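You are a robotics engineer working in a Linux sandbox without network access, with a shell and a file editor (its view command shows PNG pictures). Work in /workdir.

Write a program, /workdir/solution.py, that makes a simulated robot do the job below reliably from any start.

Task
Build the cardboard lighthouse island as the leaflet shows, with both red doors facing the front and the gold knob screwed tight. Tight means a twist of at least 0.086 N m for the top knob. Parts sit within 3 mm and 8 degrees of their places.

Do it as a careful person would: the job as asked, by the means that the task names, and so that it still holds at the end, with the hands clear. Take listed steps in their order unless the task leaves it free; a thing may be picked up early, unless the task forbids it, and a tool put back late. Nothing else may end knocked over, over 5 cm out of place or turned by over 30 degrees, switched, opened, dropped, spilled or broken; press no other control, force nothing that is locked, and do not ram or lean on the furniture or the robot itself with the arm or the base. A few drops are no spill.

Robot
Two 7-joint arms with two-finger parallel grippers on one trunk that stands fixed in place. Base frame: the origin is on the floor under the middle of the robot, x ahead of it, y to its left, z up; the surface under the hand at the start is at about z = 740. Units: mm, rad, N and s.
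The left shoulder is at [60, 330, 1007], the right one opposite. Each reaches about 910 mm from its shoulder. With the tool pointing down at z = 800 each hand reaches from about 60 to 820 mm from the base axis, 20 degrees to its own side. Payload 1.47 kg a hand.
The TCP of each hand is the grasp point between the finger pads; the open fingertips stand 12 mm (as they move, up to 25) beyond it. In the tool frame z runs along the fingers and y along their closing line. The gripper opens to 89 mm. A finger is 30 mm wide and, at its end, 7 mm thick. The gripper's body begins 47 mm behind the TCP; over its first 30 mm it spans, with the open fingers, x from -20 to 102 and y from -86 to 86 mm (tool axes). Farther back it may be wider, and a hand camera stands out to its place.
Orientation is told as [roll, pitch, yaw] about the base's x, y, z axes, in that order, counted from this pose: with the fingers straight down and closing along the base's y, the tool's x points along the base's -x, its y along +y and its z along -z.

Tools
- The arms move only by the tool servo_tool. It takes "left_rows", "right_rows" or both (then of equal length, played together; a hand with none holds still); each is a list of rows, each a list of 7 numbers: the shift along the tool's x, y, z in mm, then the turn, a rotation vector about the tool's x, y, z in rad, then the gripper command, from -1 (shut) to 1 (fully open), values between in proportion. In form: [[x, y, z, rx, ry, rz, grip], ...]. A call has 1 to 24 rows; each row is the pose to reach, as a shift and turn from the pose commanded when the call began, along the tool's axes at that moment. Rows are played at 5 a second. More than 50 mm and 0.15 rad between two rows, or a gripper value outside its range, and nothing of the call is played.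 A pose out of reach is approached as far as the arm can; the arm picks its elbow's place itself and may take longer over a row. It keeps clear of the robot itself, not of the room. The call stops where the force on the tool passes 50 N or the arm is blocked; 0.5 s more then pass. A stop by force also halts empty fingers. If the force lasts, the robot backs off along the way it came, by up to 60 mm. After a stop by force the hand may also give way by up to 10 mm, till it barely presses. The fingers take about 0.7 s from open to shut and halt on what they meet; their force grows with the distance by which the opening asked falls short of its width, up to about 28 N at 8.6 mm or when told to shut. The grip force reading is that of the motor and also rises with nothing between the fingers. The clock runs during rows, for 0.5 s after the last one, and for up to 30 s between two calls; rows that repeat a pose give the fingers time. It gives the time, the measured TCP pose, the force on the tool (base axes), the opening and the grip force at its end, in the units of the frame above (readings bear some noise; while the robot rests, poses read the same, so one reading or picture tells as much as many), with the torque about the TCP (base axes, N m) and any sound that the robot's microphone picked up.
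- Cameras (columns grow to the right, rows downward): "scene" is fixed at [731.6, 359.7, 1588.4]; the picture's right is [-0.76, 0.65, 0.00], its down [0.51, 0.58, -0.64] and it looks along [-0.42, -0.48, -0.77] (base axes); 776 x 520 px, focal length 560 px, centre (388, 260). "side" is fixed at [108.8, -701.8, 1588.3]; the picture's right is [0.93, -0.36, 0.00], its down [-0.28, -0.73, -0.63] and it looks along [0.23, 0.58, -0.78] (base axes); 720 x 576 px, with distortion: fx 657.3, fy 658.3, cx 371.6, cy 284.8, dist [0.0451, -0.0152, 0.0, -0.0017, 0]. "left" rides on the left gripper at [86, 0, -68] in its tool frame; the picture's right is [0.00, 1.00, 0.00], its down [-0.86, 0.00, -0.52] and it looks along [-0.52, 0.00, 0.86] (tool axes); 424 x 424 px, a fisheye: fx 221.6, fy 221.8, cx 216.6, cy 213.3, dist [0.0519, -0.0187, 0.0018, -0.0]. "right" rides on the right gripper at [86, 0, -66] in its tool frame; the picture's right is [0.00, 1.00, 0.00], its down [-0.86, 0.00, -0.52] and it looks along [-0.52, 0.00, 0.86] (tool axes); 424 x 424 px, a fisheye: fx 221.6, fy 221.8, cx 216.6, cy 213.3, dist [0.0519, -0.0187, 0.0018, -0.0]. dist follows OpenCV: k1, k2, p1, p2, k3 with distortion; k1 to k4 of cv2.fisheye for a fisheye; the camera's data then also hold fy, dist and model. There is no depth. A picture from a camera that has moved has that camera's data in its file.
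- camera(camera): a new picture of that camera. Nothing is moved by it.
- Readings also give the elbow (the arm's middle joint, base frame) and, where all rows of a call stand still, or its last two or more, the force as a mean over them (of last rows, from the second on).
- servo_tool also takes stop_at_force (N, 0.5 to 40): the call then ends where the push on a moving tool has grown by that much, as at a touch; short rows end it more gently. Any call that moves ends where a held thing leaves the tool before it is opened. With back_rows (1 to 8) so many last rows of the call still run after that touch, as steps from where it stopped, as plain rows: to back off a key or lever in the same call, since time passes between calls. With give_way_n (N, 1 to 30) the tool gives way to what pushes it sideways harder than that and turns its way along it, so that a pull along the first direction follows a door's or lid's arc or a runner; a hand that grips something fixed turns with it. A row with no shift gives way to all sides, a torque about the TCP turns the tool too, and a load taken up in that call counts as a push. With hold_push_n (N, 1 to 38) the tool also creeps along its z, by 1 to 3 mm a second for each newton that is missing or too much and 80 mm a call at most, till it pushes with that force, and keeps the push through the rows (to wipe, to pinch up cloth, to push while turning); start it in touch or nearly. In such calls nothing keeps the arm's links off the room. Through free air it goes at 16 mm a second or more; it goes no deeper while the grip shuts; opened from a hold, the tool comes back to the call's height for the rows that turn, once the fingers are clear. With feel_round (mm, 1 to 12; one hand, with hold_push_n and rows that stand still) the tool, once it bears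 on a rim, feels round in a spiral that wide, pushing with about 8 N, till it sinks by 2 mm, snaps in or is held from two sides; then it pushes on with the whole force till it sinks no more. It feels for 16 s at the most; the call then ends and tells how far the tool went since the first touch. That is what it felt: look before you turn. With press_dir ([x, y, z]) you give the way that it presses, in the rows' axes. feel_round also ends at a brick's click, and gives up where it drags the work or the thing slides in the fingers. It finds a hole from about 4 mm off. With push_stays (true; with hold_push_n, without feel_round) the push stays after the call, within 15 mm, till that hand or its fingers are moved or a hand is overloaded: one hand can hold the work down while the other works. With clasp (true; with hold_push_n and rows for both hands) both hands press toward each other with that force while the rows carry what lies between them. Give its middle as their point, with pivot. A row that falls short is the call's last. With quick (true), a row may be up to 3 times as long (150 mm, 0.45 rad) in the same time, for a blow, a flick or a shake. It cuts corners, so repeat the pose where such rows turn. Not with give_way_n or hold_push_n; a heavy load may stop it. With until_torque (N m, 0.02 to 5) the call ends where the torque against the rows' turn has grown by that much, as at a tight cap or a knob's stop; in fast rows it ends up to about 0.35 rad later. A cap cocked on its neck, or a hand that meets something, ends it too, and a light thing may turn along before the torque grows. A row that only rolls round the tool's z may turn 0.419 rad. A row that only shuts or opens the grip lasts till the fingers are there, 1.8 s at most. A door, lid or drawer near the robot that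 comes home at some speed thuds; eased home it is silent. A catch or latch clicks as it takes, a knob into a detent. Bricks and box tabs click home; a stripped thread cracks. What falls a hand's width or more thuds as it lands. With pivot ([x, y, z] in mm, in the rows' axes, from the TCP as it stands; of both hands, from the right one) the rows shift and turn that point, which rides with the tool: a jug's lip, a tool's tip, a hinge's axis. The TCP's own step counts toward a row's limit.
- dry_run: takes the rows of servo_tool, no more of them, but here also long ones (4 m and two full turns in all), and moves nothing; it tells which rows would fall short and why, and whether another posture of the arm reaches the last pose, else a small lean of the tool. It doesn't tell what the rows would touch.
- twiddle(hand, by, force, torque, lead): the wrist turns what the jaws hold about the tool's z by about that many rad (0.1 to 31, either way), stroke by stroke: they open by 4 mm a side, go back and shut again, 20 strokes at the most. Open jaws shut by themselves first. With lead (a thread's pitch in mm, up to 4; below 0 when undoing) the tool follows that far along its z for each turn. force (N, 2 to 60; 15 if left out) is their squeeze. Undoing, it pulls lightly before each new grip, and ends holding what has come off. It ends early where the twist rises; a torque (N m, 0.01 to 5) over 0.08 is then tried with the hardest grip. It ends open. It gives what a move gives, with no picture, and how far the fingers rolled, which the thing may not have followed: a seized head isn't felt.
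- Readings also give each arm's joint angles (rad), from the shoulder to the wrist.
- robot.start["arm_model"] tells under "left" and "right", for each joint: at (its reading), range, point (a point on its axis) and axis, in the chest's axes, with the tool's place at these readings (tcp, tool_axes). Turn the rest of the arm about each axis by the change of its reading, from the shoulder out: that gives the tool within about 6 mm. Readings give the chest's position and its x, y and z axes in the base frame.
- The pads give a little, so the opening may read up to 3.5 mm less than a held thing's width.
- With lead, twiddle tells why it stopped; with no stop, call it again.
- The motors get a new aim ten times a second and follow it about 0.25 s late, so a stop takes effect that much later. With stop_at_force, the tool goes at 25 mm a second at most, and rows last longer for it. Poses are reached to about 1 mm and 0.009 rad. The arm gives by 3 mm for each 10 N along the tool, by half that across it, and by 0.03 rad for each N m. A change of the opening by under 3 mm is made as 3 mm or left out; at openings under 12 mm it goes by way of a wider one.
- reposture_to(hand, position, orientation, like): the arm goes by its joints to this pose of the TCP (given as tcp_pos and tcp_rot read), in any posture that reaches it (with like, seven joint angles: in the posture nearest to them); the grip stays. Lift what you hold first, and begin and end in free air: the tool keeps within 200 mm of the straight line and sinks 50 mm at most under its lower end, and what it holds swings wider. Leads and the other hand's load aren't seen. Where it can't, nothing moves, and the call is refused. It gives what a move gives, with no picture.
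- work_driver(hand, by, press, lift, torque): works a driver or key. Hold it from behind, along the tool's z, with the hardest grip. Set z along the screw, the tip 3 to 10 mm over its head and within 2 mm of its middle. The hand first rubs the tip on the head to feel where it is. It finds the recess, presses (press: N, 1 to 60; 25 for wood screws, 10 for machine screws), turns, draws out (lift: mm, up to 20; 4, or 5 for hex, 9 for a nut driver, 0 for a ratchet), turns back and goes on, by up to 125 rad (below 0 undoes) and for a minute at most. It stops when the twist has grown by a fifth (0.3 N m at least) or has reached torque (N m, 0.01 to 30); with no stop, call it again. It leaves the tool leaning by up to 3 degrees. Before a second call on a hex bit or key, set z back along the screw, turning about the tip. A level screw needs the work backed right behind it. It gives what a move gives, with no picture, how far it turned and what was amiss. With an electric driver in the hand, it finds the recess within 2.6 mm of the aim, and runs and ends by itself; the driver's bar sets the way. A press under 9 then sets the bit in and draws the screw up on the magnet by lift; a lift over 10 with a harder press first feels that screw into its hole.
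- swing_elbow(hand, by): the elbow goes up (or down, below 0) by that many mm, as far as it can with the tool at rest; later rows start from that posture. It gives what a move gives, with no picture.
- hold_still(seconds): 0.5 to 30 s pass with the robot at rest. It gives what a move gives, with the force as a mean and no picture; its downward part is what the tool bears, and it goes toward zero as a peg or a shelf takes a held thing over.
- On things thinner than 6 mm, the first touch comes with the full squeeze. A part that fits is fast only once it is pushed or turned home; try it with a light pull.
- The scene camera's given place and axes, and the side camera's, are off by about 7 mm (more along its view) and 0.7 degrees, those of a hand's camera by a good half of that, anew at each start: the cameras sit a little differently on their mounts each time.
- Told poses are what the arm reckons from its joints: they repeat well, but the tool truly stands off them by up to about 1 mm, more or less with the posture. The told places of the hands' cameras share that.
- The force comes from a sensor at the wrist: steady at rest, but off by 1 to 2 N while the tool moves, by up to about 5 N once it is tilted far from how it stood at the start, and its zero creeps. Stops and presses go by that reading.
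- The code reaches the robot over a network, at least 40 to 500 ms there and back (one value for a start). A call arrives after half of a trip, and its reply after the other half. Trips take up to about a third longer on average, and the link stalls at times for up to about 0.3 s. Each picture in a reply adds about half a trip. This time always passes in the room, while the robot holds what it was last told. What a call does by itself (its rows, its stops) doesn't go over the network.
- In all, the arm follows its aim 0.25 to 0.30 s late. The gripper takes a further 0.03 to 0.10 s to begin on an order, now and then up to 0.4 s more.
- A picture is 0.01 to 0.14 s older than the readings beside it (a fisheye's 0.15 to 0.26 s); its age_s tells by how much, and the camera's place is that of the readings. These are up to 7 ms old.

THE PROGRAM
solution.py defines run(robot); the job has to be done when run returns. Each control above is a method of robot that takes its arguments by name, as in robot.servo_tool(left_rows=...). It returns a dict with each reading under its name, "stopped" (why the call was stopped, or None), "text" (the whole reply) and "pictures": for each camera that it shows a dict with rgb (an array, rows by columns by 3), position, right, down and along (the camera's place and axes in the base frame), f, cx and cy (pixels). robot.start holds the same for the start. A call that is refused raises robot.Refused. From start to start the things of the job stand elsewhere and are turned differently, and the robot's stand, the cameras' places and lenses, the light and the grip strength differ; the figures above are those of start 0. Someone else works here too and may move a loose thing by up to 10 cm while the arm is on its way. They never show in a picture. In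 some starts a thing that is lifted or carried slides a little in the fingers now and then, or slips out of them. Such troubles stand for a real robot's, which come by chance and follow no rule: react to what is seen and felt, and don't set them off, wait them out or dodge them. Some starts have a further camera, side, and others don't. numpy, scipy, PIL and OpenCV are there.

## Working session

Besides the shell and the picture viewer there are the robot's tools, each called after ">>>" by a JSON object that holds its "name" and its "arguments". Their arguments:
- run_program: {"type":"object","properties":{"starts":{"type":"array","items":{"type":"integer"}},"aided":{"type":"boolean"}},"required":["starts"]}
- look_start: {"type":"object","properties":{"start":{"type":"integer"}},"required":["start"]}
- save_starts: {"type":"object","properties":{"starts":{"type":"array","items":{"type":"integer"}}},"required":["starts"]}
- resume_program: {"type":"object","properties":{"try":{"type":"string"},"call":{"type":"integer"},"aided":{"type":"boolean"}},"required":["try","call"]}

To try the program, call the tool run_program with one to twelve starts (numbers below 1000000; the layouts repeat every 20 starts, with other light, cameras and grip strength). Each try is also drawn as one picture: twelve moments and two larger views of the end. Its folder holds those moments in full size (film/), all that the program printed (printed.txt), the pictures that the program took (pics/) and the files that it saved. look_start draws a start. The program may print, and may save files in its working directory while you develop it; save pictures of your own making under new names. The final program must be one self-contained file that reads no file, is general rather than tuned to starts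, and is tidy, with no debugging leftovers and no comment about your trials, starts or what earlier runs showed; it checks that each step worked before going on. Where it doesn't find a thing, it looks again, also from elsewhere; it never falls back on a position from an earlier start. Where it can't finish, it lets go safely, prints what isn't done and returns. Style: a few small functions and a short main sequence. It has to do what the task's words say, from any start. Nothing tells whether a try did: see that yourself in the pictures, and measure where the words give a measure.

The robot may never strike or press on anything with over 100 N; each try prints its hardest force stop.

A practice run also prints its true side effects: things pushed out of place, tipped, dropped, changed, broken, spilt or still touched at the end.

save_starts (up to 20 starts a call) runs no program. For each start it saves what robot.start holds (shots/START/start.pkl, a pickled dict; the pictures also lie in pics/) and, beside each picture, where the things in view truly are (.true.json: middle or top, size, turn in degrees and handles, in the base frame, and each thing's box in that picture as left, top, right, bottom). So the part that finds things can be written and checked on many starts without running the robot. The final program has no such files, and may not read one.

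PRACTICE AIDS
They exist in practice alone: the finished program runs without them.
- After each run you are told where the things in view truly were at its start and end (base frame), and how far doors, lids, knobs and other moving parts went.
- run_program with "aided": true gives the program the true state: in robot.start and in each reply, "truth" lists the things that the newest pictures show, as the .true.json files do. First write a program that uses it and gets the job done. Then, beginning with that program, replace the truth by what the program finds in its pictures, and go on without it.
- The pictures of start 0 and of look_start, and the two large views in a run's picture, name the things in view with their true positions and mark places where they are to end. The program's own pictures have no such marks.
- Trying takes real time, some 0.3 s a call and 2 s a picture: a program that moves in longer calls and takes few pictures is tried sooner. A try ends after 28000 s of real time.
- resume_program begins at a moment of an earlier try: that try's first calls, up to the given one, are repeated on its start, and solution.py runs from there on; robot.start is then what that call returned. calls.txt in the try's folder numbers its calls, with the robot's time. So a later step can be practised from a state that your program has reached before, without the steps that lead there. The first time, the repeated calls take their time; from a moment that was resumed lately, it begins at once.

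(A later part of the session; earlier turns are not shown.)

View /workdir/v/a.png

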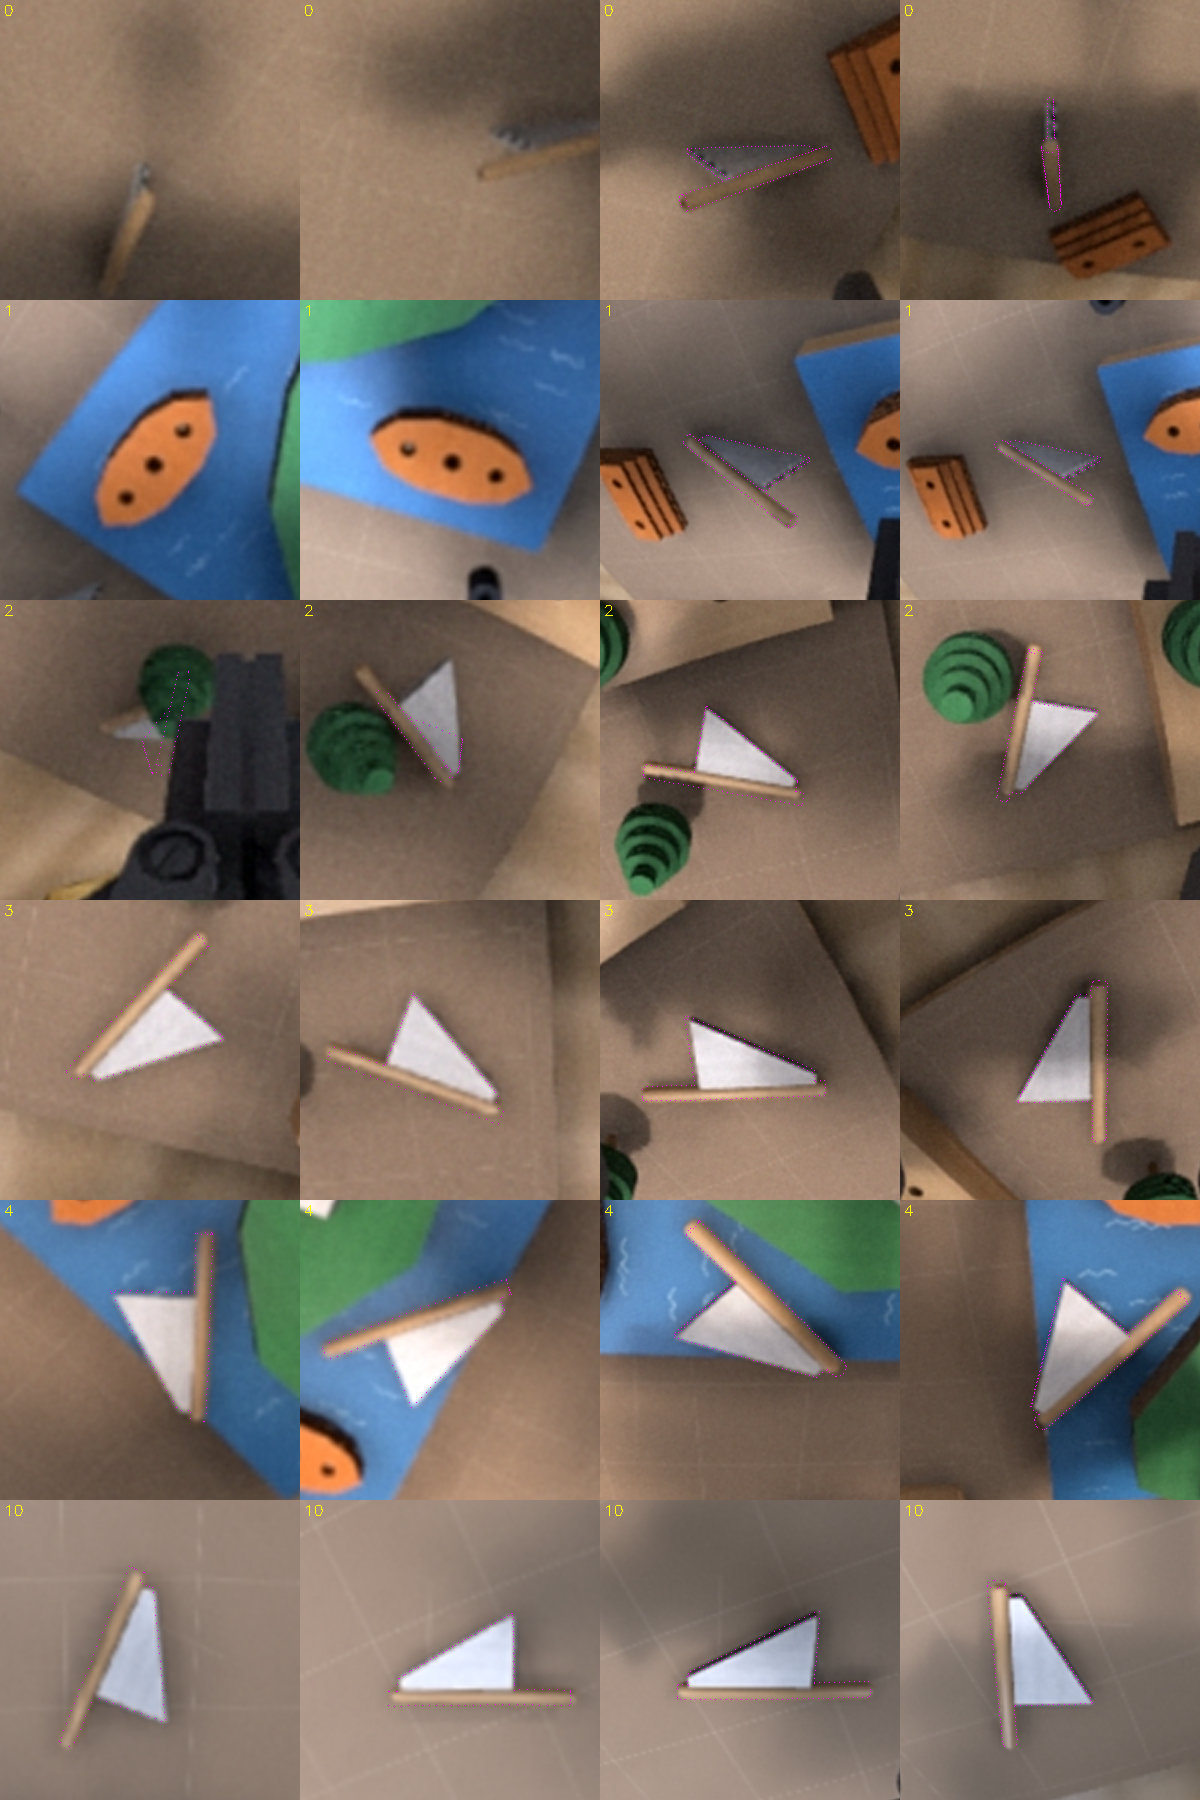

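View /workdir/v/b.png

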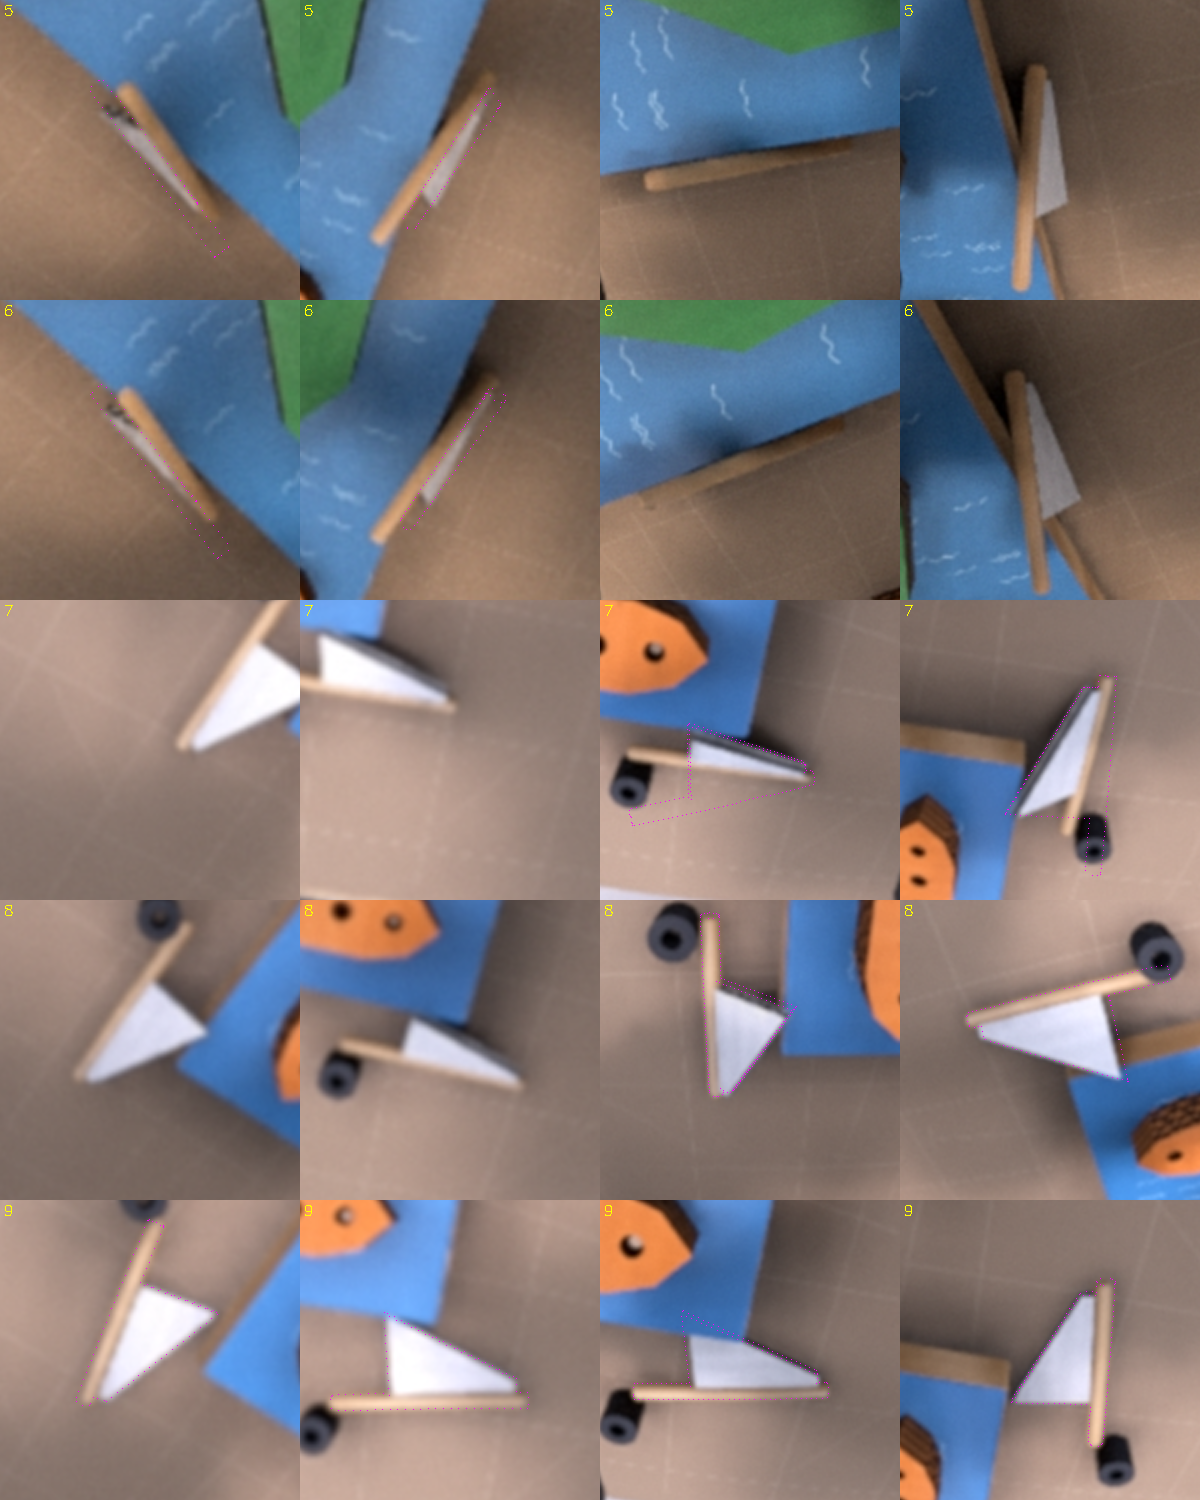

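```bash
cd /workdir/dev; ls; wc -l src/*.py; cat src/10_geo.py src/20_kit.py
```

```text
base.pkl
base2.pkl
basic.py
build.py
drop.py
dv.py
e.py
e1.py
e2.py
e3.py
e4.py
ed.py
exp.py
fa.txt
faults.py
geo.py
m1.py
m2.py
m3.py
m4.py
m5.py
m6.py
m7.py
meas.py
mkdrops.py
mkfaults.py
mkloads.py
more48.py
plain.py
rec.py
replay.py
say.py
show.py
sol.py
solution_033.py
solution_036.py
src
src_024
src_025
src_027
src_028
src_029
src_032
src_033a
src_033b
src_036
t1.py
t10.py
t11.py
t12.py
t13.py
t14.py
t15.py
t16.py
t17.py
t18.py
t19.py
t2.py
t20.py
t21.py
t22.py
t23.py
t24.py
t25.py
t26.py
t27.py
t28.py
t29.py
t29b.py
t3.py
t30.py
t31.py
t32.py
t33.py
t34.py
t35.py
t36.py
t37.py
t38.py
t4.py
t40.py
t41.py
t42.py
t43.py
t44.py
t45.py
t46.py
t47.py
t48.py
t5.py
t6.py
t7.py
t8.py
t9.py
t_det.py
t_ho.py
t_k.py
t_knob.py
t_knob2.py
t_knob3.py
t_knob4.py
t_knob5.py
t_plan.py
t_s10.py
t_sail.py
t_survey.py
t_tr.py
variants.py
x.py
  182 src/10_geo.py
  147 src/20_kit.py
  229 src/30_view.py
  189 src/40_find.py
  250 src/50_hand.py
  153 src/60_plan.py
  244 src/70_table.py
  466 src/80_job.py
 1860 total
import collections
import contextlib
import functools
import itertools

import cv2
import numpy as np
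from scipy import ndimage, optimize
from scipy.spatial import ConvexHull
from scipy.spatial.transform import Rotation

# ---------------------------------------------------------------- frames (4 x 4, mm)

DEG = np.pi / 180
norm = np.linalg.norm
inv = np.linalg.inv


def frame(shift=(0, 0, 0), turn=(0, 0, 0)):
    T = np.eye(4)
    T[:3, :3] = cv2.Rodrigues(np.array(turn, float))[0]
    T[:3, 3] = shift
    return T


def spin(angle):
    return frame(turn=(0, 0, angle))


def up(height):
    return frame((0, 0, height))


def apply(T, points):
    return np.asarray(points) @ T[:3, :3].T + T[:3, 3]


def turn_of(T):
    return Rotation.from_matrix(T[:3, :3]).as_rotvec()


def yaw_of(T):
    return np.arctan2(T[1, 0], T[0, 0])


def tilt_of(T):
    return np.arccos(np.clip(T[2, 2], -1, 1))


def wrap(angle):
    return (angle + np.pi) % (2 * np.pi) - np.pi


def unit(v):
    return v / np.maximum(norm(v, axis=-1, keepdims=True), 1e-9)


def turn_between(a, b):
    """The shortest turn, as a rotation vector, from one direction to another."""
    axis = np.cross(a, b)
    return unit(axis + (1e-9, 0, 0)) * np.arctan2(norm(axis), np.dot(a, b))


def grid(xs, ys, z, step):
    x, y = np.meshgrid(np.arange(*xs, step), np.arange(*ys, step), indexing='ij')
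    return np.dstack([x, y, np.full(x.shape, float(z))])


DOWN = frame(turn=(0, np.pi, 0))

# ---------------------------------------------------------------- shapes


class Solid:
    """A convex body, kept as its faces' planes and its edges."""

    def __init__(self, corners):
        hull = ConvexHull(corners)
        self.corners, self.triangles = hull.points[hull.vertices], hull.points[hull.simplices]
        self.middle = (self.corners.min(0) + self.corners.max(0)) / 2
        self.radius = norm(self.corners - self.middle, axis=1).max()
        self.planes = hull.equations[np.unique(hull.equations.round(4), axis=0, return_index=True)[1]]
        face, k = np.nonzero(hull.neighbors > np.arange(len(hull.neighbors))[:, None])
        sides = hull.equations[np.stack([face, hull.neighbors[face, k]], 1)]
        ends = hull.points[np.stack([hull.simplices[face, (k + 1) % 3], hull.simplices[face, (k + 2) % 3]], 1)]
        cosine = (sides[:, 0, :3] * sides[:, 1, :3]).sum(1)
        real = cosine < 0.99999
        self.ends, self.sides, self.sharp = ends[real], sides[real], cosine[real] < 0.5

    def edges_seen(self, eye):
        facing = self.sides @ np.append(eye, 1) > 0
        return self.ends[(facing[:, 0] != facing[:, 1]) | (facing[:, 0] & self.sharp)]

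    def hides(self, points, eye):
        """Which points have this body between them and the eye."""
        rays = eye - points
        along = np.clip(((self.middle - points) * rays).sum(1) / (rays * rays).sum(1), 0, 1)
        near = norm(points + along[:, None] * rays - self.middle, axis=1) < self.radius
        depth = points[near] @ self.planes[:, :3].T + self.planes[:, 3] + 0.05
        rate = rays[near] @ self.planes[:, :3].T
        crossing = -depth / np.where(abs(rate) < 1e-9, 1e-9, rate)
        enter = np.where(rate < -1e-9, crossing, 0).max(1, initial=0)
        near[near] = enter < np.where(rate >= -1e-9, crossing, 1).min(1, initial=1)
        return near

    def depth(self, points):
        """How deep the points lie inside; below zero outside."""
        return -(points @ self.planes[:, :3].T + self.planes[:, 3]).max(1)

    def surface(self, spacing):
        count = int(2 * self.radius / spacing) + 1
        mix = np.array([(i, j, count - i - j) for i in range(count + 1) for j in range(count + 1 - i)]) / count
        points = (mix @ self.triangles).reshape(-1, 3)
        return np.vstack([self.corners, points[np.unique((points / spacing).round(), axis=0, return_index=True)[1]]])

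    def top(self, pose, points, wider=0):
        """The height of the posed body's upper surface over the points' x and y; -inf beside it."""
        planes = self.planes @ inv(pose)
        planes[:, 3] -= wider * norm(planes[:, :2], axis=1)
        rise = np.where(abs(planes[:, 2]) < 1e-6, 1e-6, planes[:, 2])
        heights = -(points[..., :2] @ planes[:, :2].T + planes[:, 3]) / rise
        top = heights[..., rise > 0].min(-1)
        return np.where(top >= heights[..., rise < 0].max(-1), top, -np.inf)


def ring(radius, z, at=(0, 0), count=36):
    angles = np.arange(count) * 2 * np.pi / count
    radius *= 2 / (1 + np.cos(np.pi / count))
    return np.c_[at[0] + radius * np.cos(angles), at[1] + radius * np.sin(angles), np.full(count, float(z))]


def turned(profile, at=(0, 0)):
    """A round body from (diameter, z) pairs."""
    count = 36 if max(d for d, _ in profile) > 12 else 16
    return Solid(np.vstack([ring(d / 2, z, at, count) for d, z in profile]))


def disc(diameter, bottom, top, at=(0, 0)):
    return turned([(diameter, bottom), (diameter, top)], at)


def prism(polygon, bottom, top):
    return Solid([(x, y, z) for x, y in polygon for z in (bottom, top)])


def box(xs, ys, zs):
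    return prism([(x, y) for x in xs for y in ys], *zs)


class Shape:
    """Solids and the rims of the holes (x, y, z, diameter) in their tops."""

    def __init__(self, solids, holes=()):
        self.solids, self.holes = solids, holes
        self.corners = np.vstack([s.corners for s in solids])
        self.middle = (self.corners.min(0) + self.corners.max(0)) / 2
        rims = [ring(d / 2, z, (x, y), 16) for x, y, z, d in holes]
        self.rims = [np.stack([r, np.roll(r, 1, 0)], 1) for r in rims]

    def points(self):
        return np.vstack([solid.surface(5) for solid in self.solids])

    def joined(self, other, pose):
        """This shape with another that stands upright in it."""
        holes = [(*apply(pose, hole[:3]), hole[3]) for hole in other.holes]
        return Shape(self.solids + [Solid(apply(pose, s.corners)) for s in other.solids], [*self.holes, *holes])

    def hides(self, points, eye):
        return np.any([s.hides(points, eye) for s in self.solids], 0)

    def outline(self, eye, spacing):
        """Evenly spaced points on the edges that the eye sees, and the edges' directions."""
        ends = np.vstack([s.edges_seen(eye) for s in self.solids] + self.rims)
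        lengths = norm(ends[:, 1] - ends[:, 0], axis=1)
        total = np.cumsum(lengths)
        marks = np.arange(spacing / 2, total[-1], spacing)
        i = np.searchsorted(total, marks)
        directions = (ends[i, 1] - ends[i, 0]) / lengths[i, None]
        points = ends[i, 1] - directions * (total[i] - marks)[:, None]
        seen = ~self.hides(points, eye)
        return points[seen], directions[seen]


# ---------------------------------------------------------------- the kit
# A part's frame lies in the middle of its underside, z up, a door facing -x.
# The board's frame lies on the mat under the middle of the sea, x away from the front.

ROUND = 24


class Part(Shape):
    """A loose part. Its shape is the same after each of so many turns about z and, if it is plain, upside down.

    grips are (bottom, top, yaw, width), a door is (distance from the axis, half its width), a stem its length."""

    def __init__(self, colour, solids, holes, grips, turns=ROUND, door=None, stem=None):
        super().__init__(solids + ([disc(5.9, 0, stem)] if stem else []), holes)
        self.colour, self.grips, self.turns, self.door, self.stem = colour, grips, turns, door, stem
        self.coloured, self.middle = solids, np.mean([s.middle for s in solids[:2]], 0)
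        self.height, self.body = self.corners[:, 2].max(), np.vstack([s.corners for s in solids])
        self.plain, self.flip = len(solids) == 1 and not stem, up(self.height) @ DOWN

    def sides(self):
        """The outward normals of the different sides on which the part can lie when it has fallen."""
        hull, centre = Solid(self.corners), self.points.mean(0)
        feet = centre - hull.planes[:, :3] * (hull.planes @ np.append(centre, 1))[:, None]
        standing = (abs(hull.planes[:, 2]) > 0.99) & (self.plain | (hull.planes[:, 2] < 0))
        sides = hull.planes[(hull.depth(feet) > -0.1) & ~standing, :3]
        azimuths = np.arctan2(sides[:, 1], sides[:, 0]) / DEG % (360 / self.turns)
        return sides[np.unique(np.c_[sides[:, 2] * 5, azimuths / 30].round(), axis=0, return_index=True)[1]]


def peg(diameter, bottom, top, at):
    tip = [(diameter * np.cos(a), top + diameter / 2 * (np.sin(a) - 1)) for a in (0, 0.6, 1.2)]
    return turned([(diameter, bottom)] + tip, at)


def tiers(steps, bottom=0):
    """Discs on top of each other from (diameter, top) pairs."""
    bottoms = [bottom] + [top for _, top in steps]
    return [disc(diameter, z, top) for (diameter, top), z in zip(steps, bottoms)]


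def bored(colour, steps, bore=10.6):
    return Part(colour, tiers(steps), [(0, 0, steps[-1][1], bore)], [(0, steps[0][1], 0, steps[0][0])])


SEA, ISLAND, ROD_TOP, STUD_TOP, PEG_TOP = 20, 32, 194.5, 207, 84
ROD, BUOY_PEG, MOORING, PLOT = (30, 62), (-66, 95), (-58, -78), (52, -36)
COTTAGE_PEGS, BOAT_PEGS = [(52, -21), (52, -51)], [(-58, -62), (-58, -94)]
TREE_HOLES = [(-26, 18), (-6, -36)]
SHORE = [(84, 70), (58, 108), (10, 112), (-22, 92), (-44, 50), (-50, 12), (-36, -30), (-12, -66), (28, -92),
         (66, -88), (84, -60)]
MAT_GUESS, TABLE, HOLDER_BOTTOM, HOLDER_TOP = 749, -9, 6, 22

MAT = Shape([box((-205, 355), (-360, 360), (TABLE, 0))])
BASE = Shape([box((-89.6, 89.6), (-124.5, 124.5), (3.3, SEA)), prism(SHORE, SEA, ISLAND),
              turned([(10, ISLAND), (10, 192), (6.5, ROD_TOP)], ROD), peg(6, ROD_TOP, STUD_TOP, ROD),
              peg(5.8, SEA, 47.5, BUOY_PEG)]
             + [peg(6, ISLAND, PEG_TOP, at) for at in COTTAGE_PEGS] + [peg(4.6, SEA, 32, at) for at in BOAT_PEGS],
             [(*at, ISLAND, 6.3) for at in TREE_HOLES])
HOLDER = Shape([box((90, 130), (-335, -175), (0, HOLDER_TOP))])
LEAFLET = Shape([Solid([(x, y, z) for y in (-210, 210) for x, z in ((152, 0), (305, 265), (325, 0))])])
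CLUTTER = Shape(LEAFLET.solids + [box((-2000, -215), (-2000, 2000), (-50, TABLE))])

HULL = [(x * i, y * j) for x, y in ((0, 30), (9, 22), (13, 10)) for i in (1, -1) for j in (1, -1)]
FLAG = [(x, y, z) for x in (-1.3, 1.3) for y, z in ((-2, 21.7), (-33, 21.7), (-8, 67.8), (-2, 67.8))]
PARTS = {
    'tower foot': Part('grey', [disc(58, 0, 20)], [(0, 0, 20, 10.6)],
                       [(0, 20, yaw, 58) for yaw in range(0, 360, 15)], door=(29, 6)),
    'large white drum': bored('pale', [(53, 16)]),
    'large red drum': bored('red', [(49, 16)]),
    'middle white drum': bored('pale', [(45, 16)]),
    'middle red drum': bored('red', [(41, 16)]),
    'small white drum': bored('pale', [(37, 16)]),
    'small red drum': bored('red', [(33, 16)]),
    'gallery disc': bored('black', [(52, 12)]),
    'lantern drum': bored('yellow', [(30, 20)]),
    'tower roof': bored('red', [(42, 8), (32, 12), (22, 16)]),
    'gold knob': Part('gold', [disc(15.8, 0, 11.5), turned([(21, 11.5), (24.5, 13.7), (24.5, 22.8), (21.6, 25.5),
                                                            (12, 27.4)])], [], [(13, 23, 0, 24.5), (0, 8, 0, 15.8)]),
    'buoy': bored('yellow', [(24, 12), (16, 20)], 6.6),
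    'boat': Part('orange', [prism(HULL, 0, 16)], [(0, y, 16, 5.8) for y in (-16, 0, 16)], [(0, 16, 90, 26)], 2),
    'cottage': Part('pale', [box((-17, 17), (-24, 24), (0, 24))], [(0, y, 24, 6.6) for y in (-15, 15)],
                    [(0, 24, 0, 48), (0, 24, 90, 34), (0, 24, 180, 48), (0, 24, 270, 34)], 2, door=(17, 5)),
    'sail': Part('cream', [Solid(FLAG)], [], [(50, 72, 90, 6), (50, 72, 270, 6)], 1, stem=72),
    'cottage roof': Part('orange', [box((-x, x), (-27, 27), zs) for x, zs in ((21, (0, 8)), (15, (8, 12)), (9, (12, 16)))],
                         [(0, y, 16, 6.6) for y in (-15, 15)], [(0, 16, 0, 54), (0, 8, 90, 42)], 2),
    'fir tree': Part('fir', tiers([(32, 32), (25, 40), (18, 48), (10, 56)], 20), [], [(20, 32, 0, 32)], stem=20),
    'chimney pot': bored('black', [(15, 16)], 6.6),
}


# Heights above its place: over stroke a part is clear of its peg or hole, at meets a near miss stops it,
# under caught it is surely on, and at rests it can go no lower.
Step = collections.namedtuple('Step', 'name place stroke meets caught rests')


def leaflet_steps():
    def step(name, at, z, entry, narrows=0.4, rests=0):
        meets = entry - z - narrows
        caught = 4 if PARTS[name].stem else max(meets - 4.5, (meets + rests) / 2)
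        return Step(name, frame((*at, z)), entry - z, meets, caught, rests)

    steps, z = [], ISLAND
    for name in list(PARTS)[:10]:
        steps.append(step(name, ROD, z, STUD_TOP, narrows=STUD_TOP - ROD_TOP + 0.8))
        z += PARTS[name].height
    steps += [step('gold knob', ROD, z, STUD_TOP, rests=5.7), step('buoy', BUOY_PEG, SEA, 47.5),
              step('boat', MOORING, SEA, 32), step('cottage', PLOT, ISLAND, PEG_TOP),
              step('sail', MOORING, SEA, SEA + 16), step('cottage roof', PLOT, ISLAND + 24, PEG_TOP)]
    steps += [step('fir tree', at, SEA, ISLAND) for at in TREE_HOLES]
    return steps + [step('chimney pot', at, ISLAND + 40, PEG_TOP) for at in COTTAGE_PEGS]


# ---------------------------------------------------------------- the hand (tool frame)

OPEN = 88.9


def fingertip(opening):
    """How far the fingertips stand beyond the TCP."""
    return np.interp(opening, [0, 22, 45, 67, OPEN], [24.4, 25.2, 23.8, 19.6, 12])


@functools.lru_cache(None)
def fingers(opening):
    gap, tip = opening / 2, fingertip(opening)
    knuckle = 54 + 0.42 * opening, -34 - 0.3 * opening
    link = [(gap, tip - 42), (gap + 14, tip - 40), knuckle, (knuckle[0], knuckle[1] - 14), (30, -70), (gap / 2, -47)]
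    return [solid for s in (1, -1) for solid in (
        box((-15, 15), (s * gap, s * (gap + 7.8)), (tip - 12, tip)),
        box((-15, 15), (s * gap, s * (gap + 13.5)), (tip - 43, tip - 10)),
        Solid([(x, s * y, z) for x in (-14, 14) for y, z in link]))]


PALM = Solid([(x, y, z) for y in (-54, 54) for x, z in ((-24, -47), (32, -47), (38, -160), (-38, -160))])
BEHIND_PALM = [box((-57, -30), (-19, 19), (-123, -80)), disc(100, -290, -150),
               Solid([(x, y, z) for y in (-17, 17) for x, z in ((70, -76), (99, -64), (112, -88), (35, -132), (32, -112))])]
BODY_POINTS = np.vstack([solid.surface(9) for solid in [PALM] + BEHIND_PALM]
                        + [grid((-24, 33), (-32, 33), -47, 4).reshape(-1, 3)])


@functools.lru_cache(None)
def hand_points(*openings):
    """Points all over the hand with its fingers at each of the openings."""
    return np.vstack([BODY_POINTS] + [solid.surface(6) for opening in openings for solid in fingers(opening)])
```

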